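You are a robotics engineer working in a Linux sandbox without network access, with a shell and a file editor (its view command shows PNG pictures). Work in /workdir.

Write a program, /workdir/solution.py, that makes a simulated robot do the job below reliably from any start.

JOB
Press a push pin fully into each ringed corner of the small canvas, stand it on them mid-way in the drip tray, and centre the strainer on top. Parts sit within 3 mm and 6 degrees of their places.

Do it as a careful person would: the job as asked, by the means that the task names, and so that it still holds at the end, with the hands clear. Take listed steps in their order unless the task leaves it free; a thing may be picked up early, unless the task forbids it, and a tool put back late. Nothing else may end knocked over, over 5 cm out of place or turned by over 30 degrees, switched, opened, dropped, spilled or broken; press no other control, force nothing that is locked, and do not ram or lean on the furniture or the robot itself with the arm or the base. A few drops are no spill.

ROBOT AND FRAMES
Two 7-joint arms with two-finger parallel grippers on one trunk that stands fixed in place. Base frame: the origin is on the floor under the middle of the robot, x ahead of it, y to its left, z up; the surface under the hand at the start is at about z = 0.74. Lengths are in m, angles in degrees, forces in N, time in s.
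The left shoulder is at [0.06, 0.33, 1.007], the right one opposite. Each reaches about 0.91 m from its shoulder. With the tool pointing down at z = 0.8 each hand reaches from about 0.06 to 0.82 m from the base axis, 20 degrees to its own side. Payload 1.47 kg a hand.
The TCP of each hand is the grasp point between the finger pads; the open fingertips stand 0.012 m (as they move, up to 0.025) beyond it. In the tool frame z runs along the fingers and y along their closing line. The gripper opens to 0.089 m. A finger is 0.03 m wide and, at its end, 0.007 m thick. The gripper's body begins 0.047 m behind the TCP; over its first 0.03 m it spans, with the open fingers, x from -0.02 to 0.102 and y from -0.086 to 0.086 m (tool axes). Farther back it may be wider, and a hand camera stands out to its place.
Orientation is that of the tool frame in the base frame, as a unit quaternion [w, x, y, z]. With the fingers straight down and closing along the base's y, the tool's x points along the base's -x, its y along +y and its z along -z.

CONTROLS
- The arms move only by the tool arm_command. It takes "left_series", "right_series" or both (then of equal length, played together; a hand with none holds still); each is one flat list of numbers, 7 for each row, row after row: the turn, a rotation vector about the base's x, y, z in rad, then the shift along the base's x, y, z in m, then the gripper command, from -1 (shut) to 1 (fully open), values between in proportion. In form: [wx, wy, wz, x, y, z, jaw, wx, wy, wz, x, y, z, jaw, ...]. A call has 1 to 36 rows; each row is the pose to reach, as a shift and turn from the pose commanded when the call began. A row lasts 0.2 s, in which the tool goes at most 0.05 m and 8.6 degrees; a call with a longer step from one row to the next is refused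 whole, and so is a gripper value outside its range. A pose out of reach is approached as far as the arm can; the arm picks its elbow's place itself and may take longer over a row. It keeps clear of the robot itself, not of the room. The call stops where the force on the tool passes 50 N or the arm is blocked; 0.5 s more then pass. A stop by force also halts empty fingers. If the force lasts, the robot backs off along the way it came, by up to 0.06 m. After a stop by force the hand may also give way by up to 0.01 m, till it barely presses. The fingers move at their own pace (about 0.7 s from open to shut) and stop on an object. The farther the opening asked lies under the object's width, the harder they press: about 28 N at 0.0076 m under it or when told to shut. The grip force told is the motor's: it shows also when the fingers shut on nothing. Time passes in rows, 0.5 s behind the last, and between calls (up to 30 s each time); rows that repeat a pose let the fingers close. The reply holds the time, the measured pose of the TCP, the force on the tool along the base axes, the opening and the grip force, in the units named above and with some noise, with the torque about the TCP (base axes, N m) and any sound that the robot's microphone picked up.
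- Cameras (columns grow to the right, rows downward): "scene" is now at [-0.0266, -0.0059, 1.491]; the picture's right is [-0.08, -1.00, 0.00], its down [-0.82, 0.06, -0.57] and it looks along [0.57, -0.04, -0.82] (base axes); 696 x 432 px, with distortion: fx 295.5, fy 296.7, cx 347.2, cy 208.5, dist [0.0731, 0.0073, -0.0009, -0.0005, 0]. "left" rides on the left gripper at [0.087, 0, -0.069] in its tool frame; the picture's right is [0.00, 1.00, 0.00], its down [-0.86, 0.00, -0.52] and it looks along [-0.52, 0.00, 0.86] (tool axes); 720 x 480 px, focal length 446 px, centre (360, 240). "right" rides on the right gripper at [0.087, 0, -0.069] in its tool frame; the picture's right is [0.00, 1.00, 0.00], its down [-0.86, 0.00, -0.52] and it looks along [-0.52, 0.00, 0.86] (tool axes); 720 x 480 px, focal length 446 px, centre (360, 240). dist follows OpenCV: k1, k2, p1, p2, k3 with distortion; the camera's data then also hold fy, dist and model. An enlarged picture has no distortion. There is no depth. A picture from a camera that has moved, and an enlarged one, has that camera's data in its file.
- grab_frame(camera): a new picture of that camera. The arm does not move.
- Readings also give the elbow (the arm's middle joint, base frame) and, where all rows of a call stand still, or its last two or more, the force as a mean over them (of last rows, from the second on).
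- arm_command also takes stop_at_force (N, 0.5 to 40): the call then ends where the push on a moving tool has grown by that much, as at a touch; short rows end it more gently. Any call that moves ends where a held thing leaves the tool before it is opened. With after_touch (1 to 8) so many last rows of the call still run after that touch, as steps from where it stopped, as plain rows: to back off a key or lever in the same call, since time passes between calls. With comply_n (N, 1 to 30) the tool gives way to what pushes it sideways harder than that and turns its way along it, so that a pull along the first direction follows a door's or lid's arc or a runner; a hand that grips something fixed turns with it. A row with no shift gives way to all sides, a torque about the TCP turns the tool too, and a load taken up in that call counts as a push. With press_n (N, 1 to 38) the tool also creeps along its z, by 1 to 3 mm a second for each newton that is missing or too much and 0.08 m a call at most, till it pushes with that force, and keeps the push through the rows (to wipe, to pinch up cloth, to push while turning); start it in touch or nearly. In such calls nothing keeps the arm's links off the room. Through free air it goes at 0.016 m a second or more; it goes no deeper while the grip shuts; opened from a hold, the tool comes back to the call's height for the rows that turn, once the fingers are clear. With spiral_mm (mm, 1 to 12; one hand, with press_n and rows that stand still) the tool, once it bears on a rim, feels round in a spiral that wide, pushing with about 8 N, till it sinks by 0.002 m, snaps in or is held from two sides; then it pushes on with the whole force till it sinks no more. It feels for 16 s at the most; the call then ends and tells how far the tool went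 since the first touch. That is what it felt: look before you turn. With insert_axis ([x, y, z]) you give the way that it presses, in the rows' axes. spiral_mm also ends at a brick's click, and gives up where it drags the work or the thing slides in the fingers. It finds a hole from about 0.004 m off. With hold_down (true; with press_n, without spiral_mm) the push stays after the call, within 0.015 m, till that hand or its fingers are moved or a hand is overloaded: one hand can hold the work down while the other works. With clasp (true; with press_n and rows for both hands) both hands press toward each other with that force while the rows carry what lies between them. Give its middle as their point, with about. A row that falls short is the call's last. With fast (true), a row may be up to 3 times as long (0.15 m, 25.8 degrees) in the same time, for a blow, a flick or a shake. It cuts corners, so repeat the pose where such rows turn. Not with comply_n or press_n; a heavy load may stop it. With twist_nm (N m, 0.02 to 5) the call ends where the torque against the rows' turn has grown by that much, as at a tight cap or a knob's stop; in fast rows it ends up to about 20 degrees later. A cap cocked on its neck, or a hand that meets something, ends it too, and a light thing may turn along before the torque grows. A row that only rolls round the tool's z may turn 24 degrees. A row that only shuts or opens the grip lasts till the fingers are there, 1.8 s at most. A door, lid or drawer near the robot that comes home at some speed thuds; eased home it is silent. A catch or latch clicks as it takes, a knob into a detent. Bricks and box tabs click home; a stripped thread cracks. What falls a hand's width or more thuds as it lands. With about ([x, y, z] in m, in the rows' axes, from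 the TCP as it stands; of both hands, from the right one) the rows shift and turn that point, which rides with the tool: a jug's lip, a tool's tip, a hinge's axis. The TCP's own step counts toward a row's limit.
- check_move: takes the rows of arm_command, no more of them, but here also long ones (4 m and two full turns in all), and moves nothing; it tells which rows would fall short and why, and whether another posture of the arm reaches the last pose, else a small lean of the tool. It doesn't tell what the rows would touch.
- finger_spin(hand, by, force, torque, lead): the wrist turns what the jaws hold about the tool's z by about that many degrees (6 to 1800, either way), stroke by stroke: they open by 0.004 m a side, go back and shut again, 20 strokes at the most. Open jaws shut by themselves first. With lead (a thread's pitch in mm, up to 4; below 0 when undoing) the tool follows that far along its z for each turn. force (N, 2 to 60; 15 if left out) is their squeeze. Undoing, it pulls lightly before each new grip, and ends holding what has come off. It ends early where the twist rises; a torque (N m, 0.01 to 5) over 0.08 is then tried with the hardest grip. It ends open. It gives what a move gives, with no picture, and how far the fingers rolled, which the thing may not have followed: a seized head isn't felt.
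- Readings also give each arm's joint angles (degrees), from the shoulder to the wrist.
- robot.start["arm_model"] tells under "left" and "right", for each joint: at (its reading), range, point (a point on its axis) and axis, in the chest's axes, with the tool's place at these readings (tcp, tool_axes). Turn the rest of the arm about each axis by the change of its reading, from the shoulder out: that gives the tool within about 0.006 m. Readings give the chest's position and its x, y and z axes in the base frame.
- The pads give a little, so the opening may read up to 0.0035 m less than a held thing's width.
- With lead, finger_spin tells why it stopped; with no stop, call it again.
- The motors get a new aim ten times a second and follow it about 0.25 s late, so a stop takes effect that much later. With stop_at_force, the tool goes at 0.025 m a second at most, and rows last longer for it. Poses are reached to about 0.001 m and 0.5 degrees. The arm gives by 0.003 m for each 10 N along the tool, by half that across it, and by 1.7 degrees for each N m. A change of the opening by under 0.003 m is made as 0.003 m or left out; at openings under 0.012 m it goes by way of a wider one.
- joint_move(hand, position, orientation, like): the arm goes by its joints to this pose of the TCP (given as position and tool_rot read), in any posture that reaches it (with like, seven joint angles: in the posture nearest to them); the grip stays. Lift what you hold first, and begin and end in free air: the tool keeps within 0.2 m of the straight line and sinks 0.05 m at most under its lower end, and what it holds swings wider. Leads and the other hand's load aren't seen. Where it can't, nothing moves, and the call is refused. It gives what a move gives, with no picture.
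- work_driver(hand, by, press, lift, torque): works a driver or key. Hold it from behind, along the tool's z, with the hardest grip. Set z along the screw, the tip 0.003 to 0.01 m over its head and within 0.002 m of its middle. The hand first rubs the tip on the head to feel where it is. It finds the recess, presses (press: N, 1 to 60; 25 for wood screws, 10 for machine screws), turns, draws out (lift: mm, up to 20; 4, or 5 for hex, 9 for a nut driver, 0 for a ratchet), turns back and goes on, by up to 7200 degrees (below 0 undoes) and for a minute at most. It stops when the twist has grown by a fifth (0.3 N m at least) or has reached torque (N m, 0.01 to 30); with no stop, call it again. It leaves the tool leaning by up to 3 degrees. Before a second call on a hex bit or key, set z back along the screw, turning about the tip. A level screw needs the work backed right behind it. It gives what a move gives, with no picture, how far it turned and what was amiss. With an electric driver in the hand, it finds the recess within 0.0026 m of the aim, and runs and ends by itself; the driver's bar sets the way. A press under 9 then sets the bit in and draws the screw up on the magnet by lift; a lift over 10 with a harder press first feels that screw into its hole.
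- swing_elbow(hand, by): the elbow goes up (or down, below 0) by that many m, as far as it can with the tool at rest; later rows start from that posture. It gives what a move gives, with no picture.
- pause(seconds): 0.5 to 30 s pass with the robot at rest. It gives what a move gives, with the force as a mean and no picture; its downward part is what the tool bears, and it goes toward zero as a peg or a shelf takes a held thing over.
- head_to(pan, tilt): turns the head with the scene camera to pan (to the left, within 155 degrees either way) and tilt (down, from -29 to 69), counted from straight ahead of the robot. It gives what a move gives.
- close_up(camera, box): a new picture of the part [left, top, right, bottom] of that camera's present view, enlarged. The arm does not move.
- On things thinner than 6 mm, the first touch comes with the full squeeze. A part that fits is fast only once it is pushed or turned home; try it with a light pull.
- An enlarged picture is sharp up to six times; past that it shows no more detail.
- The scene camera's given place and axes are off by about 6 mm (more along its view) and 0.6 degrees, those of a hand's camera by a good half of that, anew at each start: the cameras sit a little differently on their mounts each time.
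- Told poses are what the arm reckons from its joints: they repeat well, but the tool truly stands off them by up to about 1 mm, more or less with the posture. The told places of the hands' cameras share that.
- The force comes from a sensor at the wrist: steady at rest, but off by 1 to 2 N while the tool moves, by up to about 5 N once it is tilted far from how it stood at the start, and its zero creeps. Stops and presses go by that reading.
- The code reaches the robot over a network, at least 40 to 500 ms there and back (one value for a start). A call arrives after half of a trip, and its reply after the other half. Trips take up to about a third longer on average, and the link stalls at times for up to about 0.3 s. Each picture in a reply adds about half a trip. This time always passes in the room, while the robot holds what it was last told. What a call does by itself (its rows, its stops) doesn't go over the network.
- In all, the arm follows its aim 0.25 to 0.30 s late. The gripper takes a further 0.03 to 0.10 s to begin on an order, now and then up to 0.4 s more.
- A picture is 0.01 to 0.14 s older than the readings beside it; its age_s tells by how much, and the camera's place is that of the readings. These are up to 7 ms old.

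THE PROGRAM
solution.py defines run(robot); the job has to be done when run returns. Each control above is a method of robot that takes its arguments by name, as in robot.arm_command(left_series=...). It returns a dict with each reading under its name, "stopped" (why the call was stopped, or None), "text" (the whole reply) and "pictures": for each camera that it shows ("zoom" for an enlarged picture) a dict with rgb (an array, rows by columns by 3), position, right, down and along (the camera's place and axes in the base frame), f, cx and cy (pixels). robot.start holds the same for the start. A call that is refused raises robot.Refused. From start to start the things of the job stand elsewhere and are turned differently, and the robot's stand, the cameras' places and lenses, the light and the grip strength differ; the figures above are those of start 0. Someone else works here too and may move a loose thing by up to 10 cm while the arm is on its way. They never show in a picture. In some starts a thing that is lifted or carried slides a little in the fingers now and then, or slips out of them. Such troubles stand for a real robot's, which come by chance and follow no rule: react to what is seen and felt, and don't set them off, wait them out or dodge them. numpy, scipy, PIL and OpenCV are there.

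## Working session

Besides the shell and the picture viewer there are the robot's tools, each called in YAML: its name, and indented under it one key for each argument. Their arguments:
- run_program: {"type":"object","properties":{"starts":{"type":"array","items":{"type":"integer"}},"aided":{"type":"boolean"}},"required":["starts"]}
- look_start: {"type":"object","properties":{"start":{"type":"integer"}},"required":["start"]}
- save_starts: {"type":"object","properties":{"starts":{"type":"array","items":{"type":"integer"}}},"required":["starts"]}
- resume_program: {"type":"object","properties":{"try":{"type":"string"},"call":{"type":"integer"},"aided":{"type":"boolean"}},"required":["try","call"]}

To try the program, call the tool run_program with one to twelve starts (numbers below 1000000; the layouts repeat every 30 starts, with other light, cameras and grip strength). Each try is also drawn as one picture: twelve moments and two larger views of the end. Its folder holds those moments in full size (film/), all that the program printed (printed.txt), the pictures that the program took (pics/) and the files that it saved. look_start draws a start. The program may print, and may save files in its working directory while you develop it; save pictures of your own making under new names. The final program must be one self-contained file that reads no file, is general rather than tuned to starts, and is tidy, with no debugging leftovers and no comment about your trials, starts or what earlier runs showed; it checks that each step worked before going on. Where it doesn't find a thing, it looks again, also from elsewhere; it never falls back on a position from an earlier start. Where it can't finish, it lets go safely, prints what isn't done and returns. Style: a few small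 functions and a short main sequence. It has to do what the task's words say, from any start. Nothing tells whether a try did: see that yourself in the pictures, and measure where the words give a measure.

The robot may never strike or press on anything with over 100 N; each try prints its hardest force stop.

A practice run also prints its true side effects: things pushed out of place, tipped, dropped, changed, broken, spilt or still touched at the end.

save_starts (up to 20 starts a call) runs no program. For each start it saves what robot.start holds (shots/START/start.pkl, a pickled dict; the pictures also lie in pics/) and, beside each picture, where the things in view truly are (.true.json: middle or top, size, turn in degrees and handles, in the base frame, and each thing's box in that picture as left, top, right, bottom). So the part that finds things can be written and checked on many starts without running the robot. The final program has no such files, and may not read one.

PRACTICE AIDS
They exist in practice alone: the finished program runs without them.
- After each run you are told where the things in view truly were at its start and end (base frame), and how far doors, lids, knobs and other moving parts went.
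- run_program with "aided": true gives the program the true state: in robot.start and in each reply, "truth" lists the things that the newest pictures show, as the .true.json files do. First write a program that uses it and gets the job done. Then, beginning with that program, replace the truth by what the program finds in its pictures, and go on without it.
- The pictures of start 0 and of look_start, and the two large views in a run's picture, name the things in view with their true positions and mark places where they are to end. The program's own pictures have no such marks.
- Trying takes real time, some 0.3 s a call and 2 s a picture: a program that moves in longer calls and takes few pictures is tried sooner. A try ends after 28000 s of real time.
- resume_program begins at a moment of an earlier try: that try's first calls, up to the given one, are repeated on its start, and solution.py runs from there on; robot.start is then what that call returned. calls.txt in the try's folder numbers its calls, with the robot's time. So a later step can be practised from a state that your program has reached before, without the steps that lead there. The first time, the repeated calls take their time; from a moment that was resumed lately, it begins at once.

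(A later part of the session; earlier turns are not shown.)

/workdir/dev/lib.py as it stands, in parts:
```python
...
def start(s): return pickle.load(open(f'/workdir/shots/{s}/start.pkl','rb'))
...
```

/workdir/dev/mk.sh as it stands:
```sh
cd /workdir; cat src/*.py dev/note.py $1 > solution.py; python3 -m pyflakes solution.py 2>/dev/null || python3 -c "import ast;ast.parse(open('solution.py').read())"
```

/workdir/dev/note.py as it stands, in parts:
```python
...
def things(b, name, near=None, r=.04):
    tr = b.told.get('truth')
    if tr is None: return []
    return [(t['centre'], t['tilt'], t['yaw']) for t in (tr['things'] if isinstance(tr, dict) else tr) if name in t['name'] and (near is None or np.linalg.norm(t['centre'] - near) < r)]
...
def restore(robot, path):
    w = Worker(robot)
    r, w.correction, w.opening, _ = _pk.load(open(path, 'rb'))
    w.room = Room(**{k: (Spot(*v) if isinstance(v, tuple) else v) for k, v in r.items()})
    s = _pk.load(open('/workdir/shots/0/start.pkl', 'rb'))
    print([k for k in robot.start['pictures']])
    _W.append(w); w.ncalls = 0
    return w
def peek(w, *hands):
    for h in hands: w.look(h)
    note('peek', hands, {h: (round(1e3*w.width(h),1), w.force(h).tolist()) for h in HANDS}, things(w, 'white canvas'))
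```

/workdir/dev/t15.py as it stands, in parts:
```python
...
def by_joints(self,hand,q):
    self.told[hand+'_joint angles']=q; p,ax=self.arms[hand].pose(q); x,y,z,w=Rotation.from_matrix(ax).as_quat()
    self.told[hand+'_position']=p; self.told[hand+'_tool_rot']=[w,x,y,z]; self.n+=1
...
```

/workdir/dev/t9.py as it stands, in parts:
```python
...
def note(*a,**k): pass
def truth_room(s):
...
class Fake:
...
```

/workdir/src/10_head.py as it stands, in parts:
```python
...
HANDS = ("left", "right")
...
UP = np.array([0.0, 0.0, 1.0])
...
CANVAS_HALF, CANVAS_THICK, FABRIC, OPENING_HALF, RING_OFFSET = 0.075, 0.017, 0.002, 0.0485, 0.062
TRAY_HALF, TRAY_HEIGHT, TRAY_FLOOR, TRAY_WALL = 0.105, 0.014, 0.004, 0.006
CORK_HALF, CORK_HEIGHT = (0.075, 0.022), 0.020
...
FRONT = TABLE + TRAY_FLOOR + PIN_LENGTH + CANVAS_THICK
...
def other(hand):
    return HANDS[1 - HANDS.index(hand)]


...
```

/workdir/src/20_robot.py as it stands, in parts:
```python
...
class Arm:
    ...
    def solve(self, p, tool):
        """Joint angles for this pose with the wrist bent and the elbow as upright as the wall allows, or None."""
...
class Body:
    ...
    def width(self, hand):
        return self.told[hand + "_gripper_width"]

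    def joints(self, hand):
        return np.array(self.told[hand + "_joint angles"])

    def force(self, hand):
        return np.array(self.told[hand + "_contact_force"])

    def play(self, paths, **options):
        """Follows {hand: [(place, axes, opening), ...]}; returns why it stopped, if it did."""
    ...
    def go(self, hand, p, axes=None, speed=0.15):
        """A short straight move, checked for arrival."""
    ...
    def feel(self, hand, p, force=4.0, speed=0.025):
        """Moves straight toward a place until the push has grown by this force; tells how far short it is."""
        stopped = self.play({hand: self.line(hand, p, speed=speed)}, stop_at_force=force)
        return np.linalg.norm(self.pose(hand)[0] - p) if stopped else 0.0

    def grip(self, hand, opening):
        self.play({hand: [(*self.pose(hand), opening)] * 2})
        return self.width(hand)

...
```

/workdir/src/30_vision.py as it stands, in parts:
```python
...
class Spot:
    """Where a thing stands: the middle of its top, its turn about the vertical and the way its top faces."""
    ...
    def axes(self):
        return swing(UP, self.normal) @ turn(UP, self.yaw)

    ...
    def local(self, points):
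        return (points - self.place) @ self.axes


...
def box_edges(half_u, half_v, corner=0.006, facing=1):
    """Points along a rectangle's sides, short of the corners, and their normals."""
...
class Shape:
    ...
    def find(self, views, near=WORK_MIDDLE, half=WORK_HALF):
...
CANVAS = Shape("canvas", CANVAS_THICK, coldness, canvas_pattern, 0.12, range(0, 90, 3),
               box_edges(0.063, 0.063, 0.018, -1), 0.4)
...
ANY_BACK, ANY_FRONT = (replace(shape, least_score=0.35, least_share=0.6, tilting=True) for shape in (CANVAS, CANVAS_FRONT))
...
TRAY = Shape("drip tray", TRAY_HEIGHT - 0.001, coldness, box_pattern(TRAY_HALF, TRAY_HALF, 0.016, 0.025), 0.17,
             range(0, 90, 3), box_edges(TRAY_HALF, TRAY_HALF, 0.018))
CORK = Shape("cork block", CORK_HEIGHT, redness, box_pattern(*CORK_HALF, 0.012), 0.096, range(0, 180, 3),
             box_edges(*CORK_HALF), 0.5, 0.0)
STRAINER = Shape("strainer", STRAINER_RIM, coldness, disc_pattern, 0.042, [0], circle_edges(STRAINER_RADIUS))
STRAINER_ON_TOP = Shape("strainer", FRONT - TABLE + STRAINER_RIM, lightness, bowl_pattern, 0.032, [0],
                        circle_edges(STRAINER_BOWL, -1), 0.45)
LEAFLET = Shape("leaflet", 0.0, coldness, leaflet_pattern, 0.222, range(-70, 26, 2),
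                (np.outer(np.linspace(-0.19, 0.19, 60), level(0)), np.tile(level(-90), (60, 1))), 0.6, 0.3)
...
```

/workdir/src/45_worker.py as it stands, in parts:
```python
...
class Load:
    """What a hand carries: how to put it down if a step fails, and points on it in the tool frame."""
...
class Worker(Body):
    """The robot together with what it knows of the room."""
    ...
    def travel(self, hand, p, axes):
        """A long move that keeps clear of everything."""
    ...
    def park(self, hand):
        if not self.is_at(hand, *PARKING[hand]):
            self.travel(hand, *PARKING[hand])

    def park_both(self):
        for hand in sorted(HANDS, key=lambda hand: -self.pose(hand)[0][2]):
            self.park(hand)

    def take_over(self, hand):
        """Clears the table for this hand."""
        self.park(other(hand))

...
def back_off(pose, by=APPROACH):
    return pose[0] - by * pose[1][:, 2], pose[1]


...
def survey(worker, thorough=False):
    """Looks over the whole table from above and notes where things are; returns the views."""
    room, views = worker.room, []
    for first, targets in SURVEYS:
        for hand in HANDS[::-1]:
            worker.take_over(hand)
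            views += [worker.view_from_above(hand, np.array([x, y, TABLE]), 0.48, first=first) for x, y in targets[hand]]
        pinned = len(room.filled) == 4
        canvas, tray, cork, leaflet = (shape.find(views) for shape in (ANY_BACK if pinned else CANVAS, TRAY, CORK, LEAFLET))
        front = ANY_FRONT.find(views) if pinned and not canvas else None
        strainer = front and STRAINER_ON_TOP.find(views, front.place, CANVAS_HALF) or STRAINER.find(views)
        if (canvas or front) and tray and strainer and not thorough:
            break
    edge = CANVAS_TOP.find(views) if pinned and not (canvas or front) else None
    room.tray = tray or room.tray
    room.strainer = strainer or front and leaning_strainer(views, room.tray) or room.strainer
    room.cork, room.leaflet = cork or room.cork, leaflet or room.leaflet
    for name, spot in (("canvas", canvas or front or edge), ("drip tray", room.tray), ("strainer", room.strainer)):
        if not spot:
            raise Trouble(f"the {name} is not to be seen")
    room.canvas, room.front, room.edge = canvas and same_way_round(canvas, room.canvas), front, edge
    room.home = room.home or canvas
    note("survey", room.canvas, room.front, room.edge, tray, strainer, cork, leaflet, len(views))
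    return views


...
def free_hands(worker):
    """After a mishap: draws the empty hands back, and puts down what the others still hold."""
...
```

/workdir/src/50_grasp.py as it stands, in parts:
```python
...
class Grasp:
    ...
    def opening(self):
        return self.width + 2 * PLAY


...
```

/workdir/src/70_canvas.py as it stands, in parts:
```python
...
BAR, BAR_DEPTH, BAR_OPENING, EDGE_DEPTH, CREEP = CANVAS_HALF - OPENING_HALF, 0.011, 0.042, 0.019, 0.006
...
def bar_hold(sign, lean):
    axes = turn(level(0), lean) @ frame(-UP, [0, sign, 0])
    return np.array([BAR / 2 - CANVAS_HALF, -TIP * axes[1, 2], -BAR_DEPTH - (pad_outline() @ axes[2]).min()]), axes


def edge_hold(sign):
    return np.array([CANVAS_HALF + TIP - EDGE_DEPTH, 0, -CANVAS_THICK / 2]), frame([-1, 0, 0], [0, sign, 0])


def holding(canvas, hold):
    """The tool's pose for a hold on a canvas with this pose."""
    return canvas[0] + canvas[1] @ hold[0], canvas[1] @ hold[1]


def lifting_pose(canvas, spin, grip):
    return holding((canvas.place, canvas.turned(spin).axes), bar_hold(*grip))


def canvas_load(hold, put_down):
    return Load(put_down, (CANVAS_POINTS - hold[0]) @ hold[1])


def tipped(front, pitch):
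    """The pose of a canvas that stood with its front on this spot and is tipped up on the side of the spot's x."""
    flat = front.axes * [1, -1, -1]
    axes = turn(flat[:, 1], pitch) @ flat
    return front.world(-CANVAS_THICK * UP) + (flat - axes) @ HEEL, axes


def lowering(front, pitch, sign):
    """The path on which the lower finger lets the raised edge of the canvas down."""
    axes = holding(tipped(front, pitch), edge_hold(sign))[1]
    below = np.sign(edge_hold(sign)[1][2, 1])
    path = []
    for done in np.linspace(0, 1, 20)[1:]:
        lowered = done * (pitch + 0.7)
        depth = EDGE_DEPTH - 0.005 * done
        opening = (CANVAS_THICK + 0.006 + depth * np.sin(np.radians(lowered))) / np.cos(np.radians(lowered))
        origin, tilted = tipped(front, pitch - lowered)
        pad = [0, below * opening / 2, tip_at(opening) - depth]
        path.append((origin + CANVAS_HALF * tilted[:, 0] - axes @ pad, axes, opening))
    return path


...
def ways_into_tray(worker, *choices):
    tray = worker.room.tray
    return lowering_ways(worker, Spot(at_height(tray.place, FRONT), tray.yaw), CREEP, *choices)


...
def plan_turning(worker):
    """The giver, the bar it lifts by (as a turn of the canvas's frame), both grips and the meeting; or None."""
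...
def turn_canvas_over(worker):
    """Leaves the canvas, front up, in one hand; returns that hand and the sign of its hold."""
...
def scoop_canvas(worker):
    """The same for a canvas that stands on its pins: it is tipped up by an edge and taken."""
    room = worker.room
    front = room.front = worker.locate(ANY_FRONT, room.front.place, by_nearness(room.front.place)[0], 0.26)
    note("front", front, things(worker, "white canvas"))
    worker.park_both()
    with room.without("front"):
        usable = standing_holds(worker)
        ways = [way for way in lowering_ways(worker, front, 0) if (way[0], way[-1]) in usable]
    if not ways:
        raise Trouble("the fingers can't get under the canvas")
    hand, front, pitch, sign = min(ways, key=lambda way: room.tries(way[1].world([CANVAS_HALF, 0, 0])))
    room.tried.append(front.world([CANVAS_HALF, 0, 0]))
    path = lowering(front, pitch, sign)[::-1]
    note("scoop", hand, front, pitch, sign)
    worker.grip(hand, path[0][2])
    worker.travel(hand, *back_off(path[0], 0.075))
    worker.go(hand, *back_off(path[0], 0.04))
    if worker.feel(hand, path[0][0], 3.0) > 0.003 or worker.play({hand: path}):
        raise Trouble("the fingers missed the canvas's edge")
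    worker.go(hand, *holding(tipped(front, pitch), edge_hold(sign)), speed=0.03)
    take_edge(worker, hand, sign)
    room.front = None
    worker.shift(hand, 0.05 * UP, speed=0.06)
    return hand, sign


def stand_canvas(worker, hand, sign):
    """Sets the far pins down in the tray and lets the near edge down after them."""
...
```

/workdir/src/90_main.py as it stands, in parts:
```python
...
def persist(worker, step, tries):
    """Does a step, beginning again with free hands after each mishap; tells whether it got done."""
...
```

```bash
cd /workdir && python3 - <<'E'
import re
p='src/45_worker.py'; s=open(p).read()
s=s.replace("""        canvas, tray, cork, leaflet = (shape.find(views) for shape in (ANY_BACK if pinned else CANVAS, TRAY, CORK, LEAFLET))
""","""        canvas, tray = (shape.find(views) for shape in (ANY_BACK if pinned else CANVAS, TRAY))
""")
s=s.replace("""    room.cork, room.leaflet = cork or room.cork, leaflet or room.leaflet
""","""    room.cork = (MOVED_CORK if room.cork else CORK).find(views) or room.cork
    room.leaflet = (LEAFLET.find(views, room.leaflet.place, 0.04) or room.leaflet) if room.leaflet else LEAFLET.find(views)
""")
s=s.replace("tray, strainer, cork, leaflet, len(views))","tray, strainer, room.cork, room.leaflet, len(views))")
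open(p,'w').write(s)
p='src/30_vision.py'; s=open(p).read()
s=s.replace("""             box_edges(*CORK_HALF), 0.5, 0.0)
""","""             box_edges(*CORK_HALF), 0.5, 0.0)
MOVED_CORK = replace(CORK, least_score=0.66)
""")
open(p,'w').write(s)
p='src/70_canvas.py'; s=open(p).read()
s=s.replace("""    worker.grip(hand, path[0][2])
    worker.travel(hand, *back_off(path[0], 0.075))
    worker.go(hand, *back_off(path[0], 0.04))
    if worker.feel(hand, path[0][0], 3.0) > 0.003 or worker.play({hand: path}):
""","""    before = path[0][0] + 0.006 * front.axes[:, 0], path[0][1]
    worker.grip(hand, path[0][2])
    worker.travel(hand, *back_off(before, 0.075))
    worker.go(hand, *back_off(before, 0.04))
    if worker.feel(hand, before[0], 3.0) > 0.003 or worker.play({hand: path[:1] * 2 + path}):
""")
open(p,'w').write(s)
E
cat dev/t33.py; cat dev/f11.py; cat dev/resume_from
```

```text
exec(open("/workdir/dev/t15.py").read().split("\nif __name__")[0])
import sys
from multiprocessing import Pool
def one(s):
    rng=np.random.default_rng(s); w=Worker(Fake(start(s))); w.n=0; w.room=r=truth_room(s); w.park_both(); r.home=r.canvas; out=[]
    t0=time.time(); p=plan_turning(w); out.append(f'{p[0]} {p[2]} {time.time()-t0:.1f}s')
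    r.canvas=None; holds=standing_holds(w); out.append(str([h[0][0]+str(h[1]) for h in holds]))
    for k in range(8):
        while True:
            f=rng.uniform(.2,1.1); place=f*r.tray.place+(1-f)*r.home.place+rng.normal(0,.055,3); yaw=rng.uniform(0,90)
            if (not r.leaflet or r.leaflet.local(place)[1]<-.09) and (not r.cork or outside_box(r.cork.local(place),CORK_HALF)>.08) and (not r.strainer or np.linalg.norm((place-r.strainer.place)[:2])>.115): break
        tag=f'({place[0]:.2f},{place[1]:.2f})'
        if k%2:
            r.canvas=Spot(at_height(place,.765),yaw,unit([*rng.normal(0,.05,2),1]))
            p=plan_turning(w)
            if p: out.append('B' if p[2][1]==0 else 'Bl')
            else:
                c=r.canvas; home=same_way_round(r.home,c); r.canvas=None
                fit={h:lifting_ways(w,h,home) for h in HANDS}
                out.append('Bf' if any(x in fit[h] for h in HANDS for x in lifting_ways(w,h,c)) else 'B-FAIL'+tag)
            r.canvas=None
        else:
            front=Spot(at_height(place,FRONT),yaw); feet=ring_places(front); z=r.floor(feet)
            z=np.where(r.gap(at_height(feet.T*1,0).T if 0 else np.c_[feet[:,:2],[TABLE+.005]*4])<.005,TABLE+TRAY_HEIGHT,z)
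            A=np.c_[feet[:,:2]-place[:2],np.ones(4)]; c=np.linalg.lstsq(A,z,rcond=None)[0]; c[2]+=(z-A@c).max()
            front=Spot(at_height(place,c[2]+.037),yaw,unit([-c[0],-c[1],1]))
            ways=[x for x in lowering_ways(w,front,0)]
            out.append('S' if any((x[0],x[-1]) in holds for x in ways) else ('S-other' if ways else 'S-FAIL')+tag)
    return f'{s} '+' '.join(out)+f' {time.time()-t0:.0f}s'
with Pool(2) as p:
    for r in p.imap(one,range(30)): print(r,flush=True)
MAXT = 12
def on_edge(w, hand, sign, x, y, yaw, lean):
    w.take_over(hand)
    for off in (0, 180):
        axes = frame(level(yaw + off), UP); axes = turn(axes[:, 1], -lean) @ axes
        pose = holding((np.array([x, y, TABLE + CANVAS_HALF + .03]), axes), edge_hold(sign))
        if w.is_free(hand, *pose): break
    w.travel(hand, *pose)
    w.feel(hand, pose[0] - .06 * UP, 2.5)
    w.let_go(hand, .06); w.go(hand, *back_off(w.pose(hand), .08), speed=.05)
    w.room.front = None
    note('PLACED')
def run(robot):
    w = restore(robot, '/workdir/runs/028_start9/pins.pkl')
    s = _pk.load(open('/workdir/shots/9/start.pkl', 'rb'))
    robot.start['pictures'] = {**s['pictures'], **robot.start['pictures']}
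    w.opening = {h: w.width(h) for h in HANDS}
    survey(w); w.park_both()
    held = turn_canvas_over(w)
    for spec in ((.52, -.03, 20, 0), (.66, .06, 100, 15), (.55, 0, 140, 15)):
        on_edge(w, *held, *spec)
        survey(w); w.park_both()
        if not w.room.edge: break
        held = pluck_canvas(w)
    stand_canvas(w, *held)
    print(persist(w, stack_up, 3))
    persist(w, Worker.park_both, 2)
028_start27
```

```bash
cd /workdir && sed -i 's/path\[:1\] \* 2 + path/path[:1] + path/' src/70_canvas.py && cat dev/t15.py | head -60; cat dev/t22.py
```

```text
exec(open('/workdir/dev/t9.py').read().split("if __name__")[0])
def by_joints(self,hand,q):
    self.told[hand+'_joint angles']=q; p,ax=self.arms[hand].pose(q); x,y,z,w=Rotation.from_matrix(ax).as_quat()
    self.told[hand+'_position']=p; self.told[hand+'_tool_rot']=[w,x,y,z]; self.n+=1
Worker.by_joints=by_joints; Worker.look=lambda *a,**k: None; Worker.grip=lambda *a: None
def pins_of(s):
    th={}
    for c in ['scene','left','right']:
        for t in json.load(open(f'/workdir/shots/{s}/pics/000_{c}.true.json'))['things']:
            if 'pin' in t['name']: th[tuple(t['centre'])]=t
    return list(th.values())
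if __name__=='__main__':
  for s in range(30):
    w=Worker(Fake(start(s))); w.n=0; msg=[]
    try:
        for first,targets in SURVEYS:
            for hand in HANDS[::-1]:
                w.take_over(hand)
                for x,y in targets[hand]: w.view_from_above(hand,np.array([x,y,TABLE]),.48,first=first)
            w.room=truth_room(s)
        n1=w.n
        for hand in HANDS:
            w.take_over(hand); c=w.room.canvas
            w.view_from_above(hand,c.place,.36)
            for off,lean in ((0,5),(90,35),(-90,35)):
                w.view(hand,c.place,.28,[(off*k,lean+more) for k in (1,.7,.4) for more in (0,-15,15)])
        for t in pins_of(s):
          try:
            p=np.array(t['centre']); hand=by_nearness(p)[0]; w.take_over(hand)
            w.view_from_above(hand,p,.22,zoom=4); a=w.pose(hand)[0]+w.pose(hand)[1]@CAMERA_IN_TOOL-p
            for stances in ([(off, lean) for off in (0, 25, -25, 50, -50,75,-75,100,-100) for lean in (0, 62, 10)],[(off, lean) for lean in (60, 5, 50) for off in (60, -60, 35, -35, 90, -90)]):
                w.view(hand,p,.22,stances,zoom=4); msg.append(f'{angle(a,w.pose(hand)[0]+w.pose(hand)[1]@CAMERA_IN_TOOL-p):.0f}')
            msg.append('|')
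          except Trouble as e: msg.append(str((p,e)))
        w.park_both()
    except Trouble as e: msg.append(str(e))
    print(s,n1,w.n,*msg)
exec(open("/workdir/dev/t15.py").read().split("\nif __name__")[0])
import sys
from multiprocessing import Pool
Z=[]
def bj(self,hand,q):
    q0=self.joints(hand); Z.append(max(self.arms[hand].pose(j)[0][2] for j in np.linspace(q0,q,8)) if len(self.load[hand].points) else 0); by_joints(self,hand,q)
Worker.by_joints=bj
def one(s):
    w=Worker(Fake(start(s))); w.n=0; msg=[]; w.room=truth_room(s); w.park_both(); t0=time.time()
    try:
        g,spin,side,sign,m=plan_turning(w); t=other(g); n0=w.n
        pose=lifting_pose(w.room.canvas,spin,side); w.opening[g]=.042
        w.travel(g,*back_off(pose,.12)); w.room.canvas=None; w.load[g]=canvas_load(bar_hold(side),None); w.opening[g]=.026
        by_joints(w,g,w.arms[g].solve(pose[0]+.07*UP,pose[1])); n=w.n
        w.travel(g,*holding(m,bar_hold(side))); msg.append(w.n-n); n=w.n; w.opening[t]=.05
        w.travel(t,*back_off(holding(m,edge_hold(sign)))); msg.append(w.n-n)
        by_joints(w,t,w.arms[t].solve(*holding(m,edge_hold(sign)))); w.load[g]=Load(); w.load[t]=canvas_load(edge_hold(sign),None); w.opening[t]=0
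        by_joints(w,g,w.arms[g].solve(*back_off(holding(m,bar_hold(side))))); n=w.n
        w.park(g); msg.append(w.n-n); n=w.n
        way=next(ways_into_tray(w,[t],[sign])); p,a=holding(tipped(*way[1:3]),edge_hold(sign)); w.travel(t,p+.05*UP,a); msg.append(w.n-n)
        msg+= ['zmax',round(max(Z[-3:]),2),g,m[0].round(2),'tray',w.room.tray.place[:2].round(2),'pitch',way[2]]
    except Trouble as e: msg.append(str(e))
    # pin meetings
    for giver in HANDS:
      for slant in (-120,-90,90,120):
        w=Worker(Fake(start(s))); w.n=0; w.room=truth_room(s); w.park_both()
        held=Pin(np.array([0.004*np.sign(slant),0,.019]),turn([0,1,0],slant)@UP)
        try:
            w.opening[giver]=0; w.travel(giver,np.array([.55,.03*SIDE[giver],.83]),pointing(-30*SIDE[giver]))
            poses=pin_meeting(w,giver,held); n=w.n
            w.travel(giver,*poses[giver]); w.opening[other(giver)]=.026; w.travel(other(giver),*back_off(poses[other(giver)]))
            msg.append(f'{w.n-n}@{poses[giver][0][2]:.2f}')
        except Trouble as e: msg.append(f'[{giver}{slant} {e}]')
    return f'{s} '+' '.join(map(str,msg))+f' {time.time()-t0:.0f}s'
with Pool(2) as p:
    for r in p.map(one,range(30)): print(r)
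```

```bash
cd /workdir && cat > dev/t43.py <<'E'
exec(open("/workdir/dev/t15.py").read().split("\nif __name__")[0])
import sys
from multiprocessing import Pool
Z=[]
def bj(self,hand,q):
    q0=self.joints(hand); pts=self.load[hand].points
    if len(pts):
        for j in np.linspace(q0,q,12):
            p,a=self.arms[hand].pose(j); c=p+pts@a.T; Z.append(np.r_[c[:-4].mean(0),c[:,2].min()])
    by_joints(self,hand,q)
Worker.by_joints=bj
def summ(w):
    z=np.array(Z); Z.clear(); t=w.room.tray
    return f"[{len(z)//12} zc {z[:,2].max():.2f} low {z[:,3].max():.2f} x {z[:,0].min():.2f}-{z[:,0].max():.2f} y {z[:,1].min():.2f}..{z[:,1].max():.2f} v {t.local(z[:,:3])[:,:2].__abs__().max():.2f}]"
def one(s):
    w=Worker(Fake(start(s))); w.n=0; msg=[]; w.room=truth_room(s); w.park_both(); t0=time.time(); home=w.room.canvas
    try:
        g,spin,grip,sign,m=plan_turning(w); t=other(g); hold=bar_hold(*grip)
        pose=lifting_pose(w.room.canvas,spin,grip); w.opening[g]=.042
        w.travel(g,*back_off(pose,.12)); w.room.canvas=None; w.load[g]=canvas_load(hold,None); w.opening[g]=0
        by_joints(w,g,w.arms[g].solve(pose[0]+.07*UP,pose[1]))
        w.travel(g,*holding(m,hold)); msg.append(summ(w)); w.opening[t]=.05
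        w.travel(t,*back_off(holding(m,edge_hold(sign))))
        by_joints(w,t,w.arms[t].solve(*holding(m,edge_hold(sign)))); w.load[g]=Load(); w.load[t]=canvas_load(edge_hold(sign),None); w.opening[t]=0
        by_joints(w,g,w.arms[g].solve(*back_off(holding(m,hold))))
        w.park(g)
        way=next(ways_into_tray(w,[t],[sign])); p,a=holding(tipped(*way[1:3]),edge_hold(sign)); w.travel(t,p+.05*UP,a); msg.append(summ(w))
        msg+= [g[0],m[0].round(2),'c',home.place[:2].round(2),'t',w.room.tray.place[:2].round(2),round(w.room.tray.yaw),way[2],round(way[1].yaw)]
    except Trouble as e: msg.append(str(e))
    return f'{s} '+' '.join(map(str,msg))
with Pool(2) as p:
    for r in p.map(one,range(30)): print(r)
E
timeout 550 python3 dev/t43.py
```

```text
0 [1 zc 0.87 low 0.81 x 0.42-0.53 y -0.05..0.02 v 0.23] [1 zc 0.90 low 0.81 x 0.53-0.70 y -0.04..0.03 v 0.11] l [ 0.53 -0.03  0.88] c [0.42 0.02] t [ 0.68 -0.04] -45 37 225
1 [1 zc 0.88 low 0.81 x 0.36-0.46 y 0.03..0.11 v 0.24] [2 zc 0.89 low 0.80 x 0.46-0.61 y 0.11..0.18 v 0.14] l [0.46 0.12 0.88] c [0.37 0.04] t [0.6  0.15] 0 37 270
2 [1 zc 0.87 low 0.81 x 0.47-0.56 y -0.09..0.04 v 0.23] [2 zc 0.89 low 0.81 x 0.56-0.71 y 0.04..0.08 v 0.15] l [0.56 0.04 0.88] c [ 0.48 -0.09] t [0.7  0.05] 0 37 270
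3 [1 zc 0.87 low 0.81 x 0.38-0.46 y -0.01..0.07 v 0.23] [2 zc 0.90 low 0.81 x 0.46-0.64 y 0.04..0.10 v 0.15] l [0.46 0.08 0.88] c [ 0.38 -0.01] t [0.6 0.1] 0 43 180
4 [1 zc 0.87 low 0.81 x 0.41-0.52 y 0.01..0.05 v 0.22] [2 zc 0.92 low 0.83 x 0.51-0.70 y -0.06..0.05 v 0.18] l [0.52 0.06 0.88] c [0.41 0.01] t [ 0.68 -0.04] -45 43 135
5 [1 zc 0.87 low 0.81 x 0.41-0.51 y 0.00..0.07 v 0.24] [2 zc 0.89 low 0.81 x 0.51-0.66 y 0.07..0.13 v 0.15] l [0.51 0.08 0.88] c [0.42 0.  ] t [0.66 0.1 ] 0 39 270
6 [1 zc 0.88 low 0.82 x 0.43-0.53 y -0.12..-0.04 v 0.22] [1 zc 0.89 low 0.81 x 0.53-0.69 y -0.09..-0.04 v 0.12] l [ 0.53 -0.08  0.88] c [ 0.43 -0.04] t [ 0.68 -0.11] -45 37 225
7 [1 zc 0.87 low 0.81 x 0.47-0.55 y -0.03..0.09 v 0.23] [2 zc 0.89 low 0.81 x 0.55-0.71 y 0.09..0.13 v 0.16] l [0.55 0.1  0.88] c [ 0.48 -0.03] t [0.7 0.1] 0 37 270
8 [1 zc 0.87 low 0.81 x 0.36-0.46 y -0.08..0.03 v 0.24] [2 zc 0.89 low 0.81 x 0.46-0.61 y 0.03..0.08 v 0.15] l [0.46 0.04 0.88] c [ 0.36 -0.08] t [0.6  0.05] 0 37 270
9 [1 zc 0.87 low 0.81 x 0.50-0.56 y -0.02..0.07 v 0.20] [2 zc 0.91 low 0.81 x 0.56-0.74 y 0.03..0.10 v 0.15] l [0.56 0.08 0.88] c [ 0.5  -0.02] t [0.7 0.1] 0 43 180
10 [1 zc 0.87 low 0.81 x 0.38-0.46 y -0.09..0.03 v 0.23] [2 zc 0.89 low 0.81 x 0.46-0.61 y 0.03..0.08 v 0.15] l [0.46 0.04 0.88] c [ 0.39 -0.09] t [0.6  0.05] 0 37 270
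11 [1 zc 0.88 low 0.82 x 0.31-0.42 y -0.02..0.05 v 0.25] [2 zc 0.89 low 0.80 x 0.42-0.56 y 0.05..0.13 v 0.13] l [0.42 0.06 0.88] c [0.31 0.02] t [0.56 0.1 ] 0 37 270
12 [2 zc 0.87 low 0.81 x 0.41-0.51 y -0.02..0.03 v 0.24] [2 zc 0.94 low 0.84 x 0.51-0.69 y -0.03..0.05 v 0.15] l [0.51 0.04 0.88] c [ 0.41 -0.02] t [0.66 0.05] 0 43 180
13 [1 zc 0.87 low 0.81 x 0.39-0.46 y -0.05..0.03 v 0.22] [2 zc 0.89 low 0.81 x 0.46-0.61 y 0.03..0.08 v 0.15] l [0.46 0.04 0.88] c [ 0.4  -0.05] t [0.6  0.05] 0 37 270
14 [1 zc 0.87 low 0.81 x 0.41-0.52 y -0.06..-0.02 v 0.22] [2 zc 0.91 low 0.82 x 0.51-0.70 y -0.14..-0.02 v 0.17] l [ 0.52 -0.02  0.88] c [ 0.41 -0.06] t [ 0.68 -0.11] -45 43 135
15 [1 zc 0.87 low 0.81 x 0.44-0.53 y -0.04..0.06 v 0.23] [1 zc 0.90 low 0.81 x 0.53-0.70 y -0.04..0.03 v 0.11] l [ 0.53 -0.03  0.88] c [0.44 0.06] t [ 0.68 -0.04] -45 37 225
16 [1 zc 0.87 low 0.81 x 0.43-0.51 y -0.03..0.08 v 0.23] [2 zc 0.89 low 0.81 x 0.51-0.66 y 0.08..0.13 v 0.15] l [0.5  0.08 0.88] c [ 0.43 -0.02] t [0.66 0.1 ] 0 37 270
17 [1 zc 0.87 low 0.81 x 0.44-0.51 y 0.00..0.07 v 0.22] [2 zc 0.91 low 0.81 x 0.51-0.69 y 0.03..0.10 v 0.15] l [0.51 0.08 0.88] c [0.44 0.  ] t [0.66 0.1 ] 0 43 180
18 [1 zc 0.87 low 0.82 x 0.37-0.46 y -0.05..0.03 v 0.24] [2 zc 0.89 low 0.81 x 0.46-0.61 y 0.03..0.08 v 0.15] l [0.46 0.04 0.88] c [ 0.37 -0.05] t [0.6  0.05] 0 37 270
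19 [1 zc 0.87 low 0.81 x 0.48-0.56 y -0.04..0.07 v 0.23] [2 zc 0.91 low 0.81 x 0.56-0.74 y 0.03..0.10 v 0.15] l [0.56 0.08 0.88] c [ 0.48 -0.04] t [0.7 0.1] 0 43 180
20 [1 zc 0.87 low 0.81 x 0.43-0.52 y -0.04..-0.03 v 0.23] [2 zc 0.91 low 0.82 x 0.51-0.70 y -0.14..-0.03 v 0.17] l [ 0.52 -0.03  0.88] c [ 0.43 -0.03] t [ 0.68 -0.11] -45 43 135
21 [1 zc 0.87 low 0.81 x 0.42-0.55 y 0.02..0.07 v 0.23] [1 zc 0.90 low 0.82 x 0.55-0.70 y -0.02..0.09 v 0.16] l [0.55 0.07 0.88] c [0.42 0.03] t [ 0.68 -0.04] -45 37 225
22 [1 zc 0.87 low 0.81 x 0.38-0.46 y -0.02..0.07 v 0.22] [2 zc 0.90 low 0.81 x 0.46-0.64 y 0.04..0.10 v 0.15] l [0.46 0.08 0.88] c [ 0.38 -0.02] t [0.6 0.1] 0 43 180
23 [1 zc 0.87 low 0.81 x 0.46-0.56 y -0.05..0.04 v 0.24] [2 zc 0.89 low 0.81 x 0.56-0.71 y 0.04..0.08 v 0.15] l [0.56 0.04 0.88] c [ 0.47 -0.05] t [0.7  0.05] 0 37 270
24 [1 zc 0.87 low 0.81 x 0.41-0.57 y -0.06..-0.01 v 0.24] [1 zc 0.90 low 0.81 x 0.57-0.70 y -0.09..0.02 v 0.14] l [ 0.57 -0.    0.88] c [ 0.41 -0.04] t [ 0.68 -0.11] -45 37 225
25 [1 zc 0.88 low 0.82 x 0.38-0.46 y -0.04..0.07 v 0.22] [2 zc 0.89 low 0.80 x 0.46-0.61 y 0.07..0.13 v 0.14] l [0.46 0.08 0.88] c [ 0.39 -0.02] t [0.6 0.1] 0 37 270
26 [1 zc 0.88 low 0.82 x 0.36-0.46 y -0.03..0.07 v 0.25] [2 zc 0.89 low 0.80 x 0.46-0.61 y 0.07..0.13 v 0.14] l [0.46 0.08 0.88] c [ 0.36 -0.02] t [0.6 0.1] 0 37 270
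27 [1 zc 0.87 low 0.81 x 0.46-0.53 y -0.09..-0.01 v 0.21] [2 zc 0.90 low 0.82 x 0.52-0.70 y -0.16..-0.08 v 0.12] l [ 0.53 -0.08  0.88] c [ 0.47 -0.02] t [ 0.68 -0.11] -45 43 135
28 [1 zc 0.87 low 0.81 x 0.46-0.56 y -0.01..0.08 v 0.24] [2 zc 0.89 low 0.81 x 0.56-0.71 y 0.08..0.13 v 0.15] l [0.55 0.08 0.88] c [ 0.46 -0.01] t [0.7 0.1] 0 37 270
29 [1 zc 0.87 low 0.81 x 0.48-0.60 y -0.11..-0.04 v 0.24] [1 zc 0.89 low 0.81 x 0.60-0.77 y -0.09..-0.04 v 0.11] l [ 0.6  -0.09  0.88] c [ 0.48 -0.04] t [ 0.75 -0.11] -45 37 225
```

```bash
cd /workdir && cat > dev/f16.py <<'E'
MAXT = 12
_lw = lowering_ways
_P = [37]
def lowering_ways(worker, spot, creep, *a):
    return (w for w in _lw(worker, spot, creep, *a) if creep or w[2] >= _P[0])
def stand_at(w, hand, sign, x, y, yaw):
    w.take_over(hand)
    way = next(_lw(w, Spot(np.array([x, y, FRONT - TRAY_FLOOR]), yaw), CREEP, [hand], [sign]))
    place, axes = holding(tipped(*way[1:3]), edge_hold(sign))
    w.travel(hand, place + 0.05 * UP, axes)
    w.feel(hand, place - 0.004 * UP, 2.5)
    w.play({hand: lowering(*way[1:])})
    w.load[hand] = Load()
    w.go(hand, *back_off(w.pose(hand), 0.075), speed=0.05)
    w.room.front = Spot(np.array([x, y, FRONT - TRAY_FLOOR]), yaw)
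    note('PLACED')
def run(robot):
    w = restore(robot, '/workdir/runs/028_start9/pins.pkl')
    s = _pk.load(open('/workdir/shots/9/start.pkl', 'rb'))
    robot.start['pictures'] = {**s['pictures'], **robot.start['pictures']}
    w.opening = {h: w.width(h) for h in HANDS}
    survey(w); w.park_both()
    held = turn_canvas_over(w)
    for pitch, yaw in ((45, 0), (51, 10), (55, -10), (37, 5), (47, 20)):
        stand_at(w, *held, .50, -.01, yaw)
        _P[0] = pitch
        for k in range(3):
            try:
                held = scoop_canvas(w); peek(w, held[0]); break
            except Trouble:
                free_hands(w)
    _P[0] = 37
    stand_canvas(w, *held)
    print(persist(w, stack_up, 3))
    persist(w, Worker.park_both, 2)
E
sh dev/mk.sh dev/f16.py
```

```text
(no output)
```

resume_program:
  try: "028_start9"
  call: 314
  aided: true

```text
start 9: the program crashed; ended at 815 s after 195 calls; force stops 0; side effects: none; picture: runs/043_start9/film.png
truly, at the start (base frame, m): small white canvas middle [0.502, -0.023, 0.748], turned 3.0 degrees; pouring strainer middle [0.738, -0.057, 0.757], turned 166.0 degrees; large push pin middle [0.624, 0.134, 0.751], turned 25.0 degrees; large push pin middle [0.691, 0.147, 0.751], turned 90.0 degrees; large push pin middle [0.624, -0.044, 0.747], turned 16.0 degrees; large push pin middle [0.666, 0.044, 0.751], turned -127.0 degrees; cork block middle [0.485, 0.147, 0.75], turned 0.0 degrees; canvas leaflet middle [0.617, 0.364, 0.873], turned -3.0 degrees; drip tray middle [0.705, 0.102, 0.747], turned 0.0 degrees
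truly, at the end (base frame, m): small white canvas middle [0.498, 0.061, 0.769], turned 114.0 degrees; large push pin middle [0.416, 0.092, 0.755], turned -143.0 degrees; large push pin middle [0.529, 0.142, 0.755], turned 167.0 degrees; large push pin middle [0.58, 0.029, 0.755], turned -148.0 degrees; large push pin middle [0.466, -0.021, 0.755], turned -178.0 degrees; cork block middle [0.477, 0.169, 0.75], turned 14.0 degrees; drip tray middle [0.706, 0.104, 0.747], turned 0.0 degrees; canvas leaflet middle [0.617, 0.364, 0.873], turned -3.0 degrees
[]
Traceback (most recent call last):
  File "solution.py", line 2188, in run
    stand_canvas(w, *held)
    ~~~~~~~~~~~~^^^^^^^^^^
  File "solution.py", line 1836, in stand_canvas
    raise Trouble("the hand finds no way to stand the canvas in the tray")
<run_path>.Trouble: the hand finds no way to stand the canvas in the tray
```

```bash
cd /workdir && cut -c1-220 runs/043_start9/log.txt | tail -n +5
```

```text
[35 498s r51] PLACED
[39 504s r55] front Spot([496.5 -10.1],0.2,z777.1,t0.2) [([0.496, -0.011, 0.769], 180, 90.0)]
[40 506s r58] scoop right Spot([496.5 -10.1],180.2,z777.1,t0.2) 45 1
[49 524s r69] peek ('right',) {'left': (45.1, [-0.6, -0.1, 0.2]), 'right': (17.2, [0.1, 0.3, -1.1])} [([0.545, -0.011, 0.856], 138, 91.0)]
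[53 535s r78] PLACED
[57 541s r82] front Spot([518.9  -7.8],10.4,z776.9,t0.3) [([0.519, -0.009, 0.769], 180, 100.0)]
[58 544s r85] scoop right Spot([518.9  -7.8],190.4,z776.9,t0.3) 51 1
[65 560s r93] TROUBLE the right hand doesn't hold the canvas
[70 568s r97] front Spot([534.5  -5.2],10.1,z776.9,t0.1) [([0.534, -0.006, 0.769], 180, 100.0)]
[71 570s r100] scoop right Spot([534.5  -5.2],280.1,z776.9,t0.1) 51 -1
[78 586s r107] TROUBLE the right hand doesn't hold the canvas
[83 592s r110] front Spot([530.8  13.6],11.4,z777.0,t0.2) [([0.531, 0.013, 0.769], 180, 101.0)]
[84 594s r113] scoop right Spot([530.8  13.6],191.4,z777.0,t0.2) 51 1
[91 611s r121] TROUBLE the right hand doesn't hold the canvas
[97 625s r126] PLACED
[104 635s r133] front Spot([547.8  17.6],13.4,z776.8,t0.2) [([0.548, 0.017, 0.769], 180, 103.0)]
[105 637s r136] scoop right Spot([547.8  17.6],283.4,z776.8,t0.2) 55 -1
[112 652s r142] TROUBLE the right hand doesn't hold the canvas
[117 658s r146] front Spot([542.2  33.7],14.0,z777.0,t0.2) [([0.542, 0.033, 0.769], 180, 104.0)]
[118 661s r148] scoop right Spot([542.2  33.7],284.0,z777.0,t0.2) 55 -1
[127 678s r161] peek ('right',) {'left': (45.1, [-0.6, 0.0, -0.1]), 'right': (17.6, [-0.2, -1.1, -2.1])} [([0.53, 0.1, 0.858], 132, 104.0)]
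[131 689s r169] PLACED
[134 692s r171] front Spot([497.8  23.4],6.1,z776.8,t0.1) [([0.498, 0.023, 0.769], 180, 96.0)]
[135 694s r174] scoop right Spot([497.8  23.4],186.1,z776.8,t0.1) 37 1
[144 712s r185] peek ('right',) {'left': (45.1, [-0.6, 0.0, 0.1]), 'right': (17.2, [-0.4, 0.4, -1.5])} [([0.541, 0.027, 0.851], 147, 96.0)]
[148 724s r193] PLACED
[152 730s r196] front Spot([525.6  -2.4],20.7,z776.7,t0.2) [([0.525, -0.003, 0.769], 180, 111.0)]
[153 733s r199] scoop right Spot([525.6  -2.4],110.7,z776.7,t0.2) 51 1
[160 748s r206] TROUBLE the right hand doesn't hold the canvas
[165 755s r209] front Spot([531.5 -17.5],21.0,z776.7,t0.1) [([0.531, -0.018, 0.769], 180, 111.0)]
[166 758s r212] scoop right Spot([531.5 -17.5],291.0,z776.7,t0.1) 47 1
[174 776s r221] TROUBLE the right hand doesn't hold the canvas
[184 792s r230] front Spot([506.   45.3],22.4,z776.8,t0.3) [([0.506, 0.045, 0.769], 180, 112.0)]
[185 794s r233] scoop right Spot([506.   45.3],292.4,z776.8,t0.3) 47 1
[193 813s r241] TROUBLE the right hand doesn't hold the canvas
[195 815s r242] TROUBLE the hand finds no way to stand the canvas in the tray
```

```bash
cd /workdir && python3 - <<'E'
p='src/70_canvas.py'; s=open(p).read()
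s=s.replace('''def lowering(front, pitch, sign):
    """The path on which the lower finger lets the raised edge of the canvas down."""''','''def lowering(front, pitch, sign, slack=0.006):
    """The path on which the lower finger lets the raised edge of the canvas down, the upper one `slack` above it."""''')
s=s.replace("(CANVAS_THICK + 0.006 + depth","(CANVAS_THICK + slack + depth")
s=s.replace("""    path = lowering(front, pitch, sign)[::-1]
    note("scoop", hand, front, pitch, sign)
    before = path[0][0] + 0.006 * front.axes[:, 0], path[0][1]
    worker.grip(hand, path[0][2])
""","""    note("scoop", hand, front, pitch, sign)
    nipping = [lowering(front, pitch, sign, slack)[-1] for slack in (0.006, 0.006, 0.003, 0.0)]
    place, axes, opening = nipping[0]
    before = place + 0.006 * front.axes[:, 0], axes
    worker.grip(hand, opening)
""")
s=s.replace("""    if worker.feel(hand, before[0], 3.0) > 0.003 or worker.play({hand: path[:1] + path}):
""","""    rising = lowering(front, pitch, sign, -0.002)[::-1]
    if worker.feel(hand, before[0], 3.0) > 0.003 or worker.play({hand: nipping + rising}):
""")
s=s.replace("""    worker.go(hand, *holding(tipped(front, pitch), edge_hold(sign)), speed=0.03)
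    take_edge""","""    note("risen", worker.force(hand), worker.width(hand), things(worker, "white canvas"))
    worker.go(hand, *holding(tipped(front, pitch), edge_hold(sign)), speed=0.03)
    take_edge""")
open(p,'w').write(s)
p='dev/f16.py'; s=open(p).read()
s=s.replace("((45, 0), (51, 10), (55, -10), (37, 5), (47, 20))","((51, 0), (55, 10), (47, -10), (37, 5), (51, 10))").replace("stand_at(w, *held, .50, -.01, yaw)","stand_at(w, *held, .50, -.02, yaw) if w.load[held[0]].put_down else None")
open(p,'w').write(s)
E
sh dev/mk.sh dev/f16.py
```

```text
(no output)
```

resume_program:
  try: "028_start9"
  call: 314
  aided: true

```text
start 9: the program ran to its end; ended at 944 s after 291 calls; force stops 0; side effects: none; picture: runs/044_start9/film.png
truly, at the start (base frame, m): small white canvas middle [0.502, -0.023, 0.748], turned 3.0 degrees; pouring strainer middle [0.738, -0.057, 0.757], turned 166.0 degrees; large push pin middle [0.624, 0.134, 0.751], turned 25.0 degrees; large push pin middle [0.691, 0.147, 0.751], turned 90.0 degrees; large push pin middle [0.624, -0.044, 0.747], turned 16.0 degrees; large push pin middle [0.666, 0.044, 0.751], turned -127.0 degrees; cork block middle [0.485, 0.147, 0.75], turned 0.0 degrees; canvas leaflet middle [0.617, 0.364, 0.873], turned -3.0 degrees; drip tray middle [0.705, 0.102, 0.747], turned 0.0 degrees
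truly, at the end (base frame, m): small white canvas middle [0.706, 0.101, 0.773], turned -89.0 degrees; pouring strainer middle [0.707, 0.102, 0.798], turned -180.0 degrees; canvas leaflet middle [0.617, 0.364, 0.873], turned -3.0 degrees; cork block middle [0.485, 0.147, 0.75], turned 0.0 degrees
[]
True
```

```bash
cd /workdir && cut -c1-200 runs/044_start9/log.txt | tail -n +5
```

```text
[36 497s r49] PLACED
[40 503s r53] front Spot([496.3 -19.4],0.3,z777.0,t0.2) [([0.496, -0.02, 0.769], 180, 90.0)]
[41 506s r55] scoop right Spot([496.3 -19.4],180.3,z777.0,t0.2) 51 1
[46 520s r63] risen [-1.3  0.2  1.5] 0.0181 [([0.545, -0.019, 0.809], 134, 90.0)]
[50 523s r68] peek ('right',) {'left': (45.1, [-0.7, 0.1, 0.3]), 'right': (17.2, [0.0, 0.6, -0.5])} [([0.547, -0.019, 0.859], 130, 90.0)]
[54 535s r77] PLACED
[58 541s r80] front Spot([503.  -20.4],10.1,z777.1,t0.2) [([0.503, -0.021, 0.769], 180, 100.0)]
[59 544s r83] scoop right Spot([503.  -20.4],280.1,z777.1,t0.2) 55 -1
[64 557s r89] risen [ 0.1 -1.  -0.7] 0.016 [([0.491, 0.006, 0.769], 180, 101.0)]
[66 560s r90] TROUBLE the right hand doesn't hold the canvas
[71 566s r93] front Spot([491.5   6.7],11.4,z777.0,t0.2) [([0.491, 0.006, 0.769], 180, 101.0)]
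[72 568s r96] scoop right Spot([491.5   6.7],101.4,z777.0,t0.2) 55 1
[77 583s r104] risen [-1.   2.2  1.7] 0.0181 [([0.501, -0.047, 0.81], 132, 101.0)]
[81 587s r109] peek ('right',) {'left': (45.1, [-0.7, 0.0, 0.1]), 'right': (17.2, [-0.5, 1.7, -0.9])} [([0.502, -0.05, 0.86], 127, 101.0)]
[85 599s r118] PLACED
[88 604s r121] front Spot([503.2 -22. ],80.3,z776.9,t0.4) [([0.503, -0.023, 0.769], 180, 170.0)]
[89 606s r123] scoop right Spot([503.2 -22. ],260.3,z776.9,t0.4) 47 -1
[94 621s r131] risen [-0.2 -0.8 -0.8] 0.0181 [([0.509, 0.02, 0.807], 138, 171.0)]
[98 624s r135] peek ('right',) {'left': (45.1, [-0.6, 0.1, 0.3]), 'right': (17.2, [0.0, -1.0, -2.3])} [([0.51, 0.023, 0.857], 134, 170.0)]
[102 636s r144] PLACED
[105 639s r146] front Spot([498.4 -16.9],4.8,z777.0,t0.2) [([0.498, -0.017, 0.769], 180, -175.0)]
[106 641s r149] scoop right Spot([498.4 -16.9],184.8,z777.0,t0.2) 37 1
[111 656s r157] risen [ 0.   0.7 -0.5] 0.0176 [([0.529, -0.014, 0.802], 147, -175.0)]
[115 659s r161] peek ('right',) {'left': (45.1, [-0.6, 0.0, 0.1]), 'right': (16.8, [-0.3, 0.4, -1.3])} [([0.532, -0.014, 0.853], 144, -175.0)]
[119 670s r169] PLACED
[123 677s r172] front Spot([500.2 -18.9],10.1,z776.9,t0.2) [([0.5, -0.02, 0.769], 180, -170.0)]
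[124 679s r175] scoop right Spot([500.2 -18.9],100.1,z776.9,t0.2) 51 1
[129 693s r183] risen [-0.4  2.3  0.5] 0.0181 [([0.509, -0.068, 0.809], 135, -169.0)]
[133 697s r187] peek ('right',) {'left': (45.1, [-0.7, 0.0, 0.2]), 'right': (17.2, [-0.7, 1.9, -0.9])} [([0.508, -0.071, 0.859], 131, -170.0)]
[133 697s r187] lower right Spot([699.5 102.4],180.3) 43 1
[136 700s r192] peek ('right',) {'left': (45.1, [-0.6, 0.1, 0.2]), 'right': (17.2, [-0.6, 0.5, -1.2])} [([0.743, 0.102, 0.859], 138, -90.0)]
[138 705s r196] touch [0.4869 0.1093 0.2567] [0.  0.5 0.7] [([0.743, 0.102, 0.81], 139, -90.0)]
[152 730s r218] survey None Spot([723.3 100.7],0.7,z781.1,t1.1) None Spot([706.4 102.9],0.5) Spot([738.  -56.8],0.0) Spot([485.  145.7],0.3) Spot([608.  268.7],-3.0) 4
[155 742s r224] standing Spot([723.7 101. ],0.7) Spot([706.4 103.2],0.5) [([0.723, 0.1, 0.773], 180, -90.0)] [([0.706, 0.102, 0.747], 0, 0.0)]
[155 742s r224] nudge 2 [-17.315    2.3325] -0.0 [0. 0. 0. 0.]
[165 758s r233] standing Spot([707.8  99.9],0.7) Spot([706.5 103. ],0.5) [([0.707, 0.099, 0.773], 180, -90.0)] [([0.706, 0.102, 0.747], 0, 0.0)]
[165 758s r233] nudge 1 [-1.2243  3.1593] -0.0 [0.     0.     1.3352 0.    ]
[176 777s r243] standing Spot([707.8  99.7],0.7) Spot([706.6 102.9],0.5) [([0.707, 0.099, 0.773], 180, -90.0)] [([0.706, 0.102, 0.747], 0, 0.0)]
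[176 777s r243] nudge 1 [-1.1281  3.1867] -0.0 [0.     2.     1.3352 0.    ]
[187 794s r253] standing Spot([707.7 100.5],0.7) Spot([706.4 103.1],0.5) [([0.707, 0.1, 0.773], 180, -90.0)] [([0.706, 0.102, 0.747], 0, 0.0)]
[187 794s r253] nudge 1 [-1.3079  2.6972] -0.0 [0.     4.     1.3352 0.    ]
[198 812s r263] standing Spot([708.  101.5],0.7) Spot([706.7 103. ],0.5) [([0.707, 0.101, 0.773], 180, -90.0)] [([0.706, 0.102, 0.747], 0, 0.0)]
[198 812s r263] nudge 1 [-1.2588  1.5803] -0.0 [0.     5.6886 1.3352 0.    ]
[209 830s r274] standing Spot([708.  102.5],0.9) Spot([706.6 103. ],0.5) [([0.707, 0.102, 0.773], 180, -89.0)] [([0.706, 0.102, 0.747], 0, 0.0)]
[209 830s r274] nudge 2 [-1.4191  0.5364] -0.0 [0.     6.2674 1.3352 0.    ]
[219 844s r282] standing Spot([706.3 102.5],0.9) Spot([706.5 103.2],0.5) [([0.706, 0.102, 0.773], 180, -89.0)] [([0.706, 0.102, 0.747], 0, 0.0)]
[219 844s r282] checkpoint centred
[221 846s r284] standing Spot([706.6 102.7],0.9) Spot([706.8 103.4],0.5) [([0.706, 0.102, 0.773], 180, -89.0)] [([0.706, 0.102, 0.747], 0, 0.0)]
[221 846s r284] strainer on top None [([0.738, -0.057, 0.757], 0, 166.0)]
[225 852s r288] strainer Spot([738.  -56.8],0.0) Spot([738.4 -56.6],0.0) 1.0 [([0.738, -0.057, 0.757], 0, 166.0)]
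[234 864s r295] peek ('right',) {'left': (88.8, [-1.0, -0.2, 0.2]), 'right': (11.5, [-0.8, -0.8, -1.1])} [([0.706, 0.102, 0.773], 180, -89.0)]
[236 868s r298] strainer touch [0.5175 0.3343 0.894 ] [-0.6 -0.6 -0.2]
[242 877s r303] standing Spot([706.4 102.3],0.9) Spot([706.5 102.9],0.5) [([0.706, 0.102, 0.773], 180, -89.0)] [([0.706, 0.102, 0.747], 0, 0.0)]
[242 877s r303] strainer on top Spot([708.  104.5],0.0) [([0.707, 0.104, 0.798], 0, 180.0)]
[246 885s r307] strainer Spot([708.  104.5],0.0) Spot([708.4 104.6],0.0) 0.6666666666666666 [([0.707, 0.104, 0.798], 0, 180.0)]
[259 898s r314] peek ('left',) {'left': (12.0, [-0.9, 0.0, 0.0]), 'right': (17.6, [-1.0, 0.2, -0.5])} [([0.706, 0.102, 0.773], 180, -89.0)]
[263 903s r317] strainer touch [-0.0148 -0.3594  0.6   ] [-0.8 -0.2  0.9]
[269 911s r322] standing Spot([706.5 102.4],0.9) Spot([706.6 103.2],0.5) [([0.706, 0.102, 0.773], 180, -89.0)] [([0.706, 0.102, 0.747], 0, 0.0)]
[269 911s r322] strainer on top Spot([704.8 101. ],0.0) [([0.704, 0.1, 0.798], 0, -180.0)]
[273 919s r326] strainer Spot([704.8 101. ],0.0) Spot([704.8 101.1],0.0) 0.6666666666666666 [([0.704, 0.1, 0.798], 0, -180.0)]
[281 928s r332] peek ('left',) {'left': (12.0, [-1.0, -0.2, 0.0]), 'right': (17.6, [-1.1, -0.1, -0.6])} [([0.706, 0.102, 0.773], 180, -89.0)]
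[284 933s r334] strainer touch [0.7047 0.0861 0.    ] [-1.  -0.2  0.9]
[290 940s r339] standing Spot([706.6 102.1],0.9) Spot([706.5 102.9],0.5) [([0.706, 0.101, 0.773], 180, -89.0)] [([0.706, 0.102, 0.747], 0, 0.0)]
[290 940s r339] strainer on top Spot([707.4 102.7],0.0) [([0.707, 0.102, 0.798], 0, -180.0)]
```

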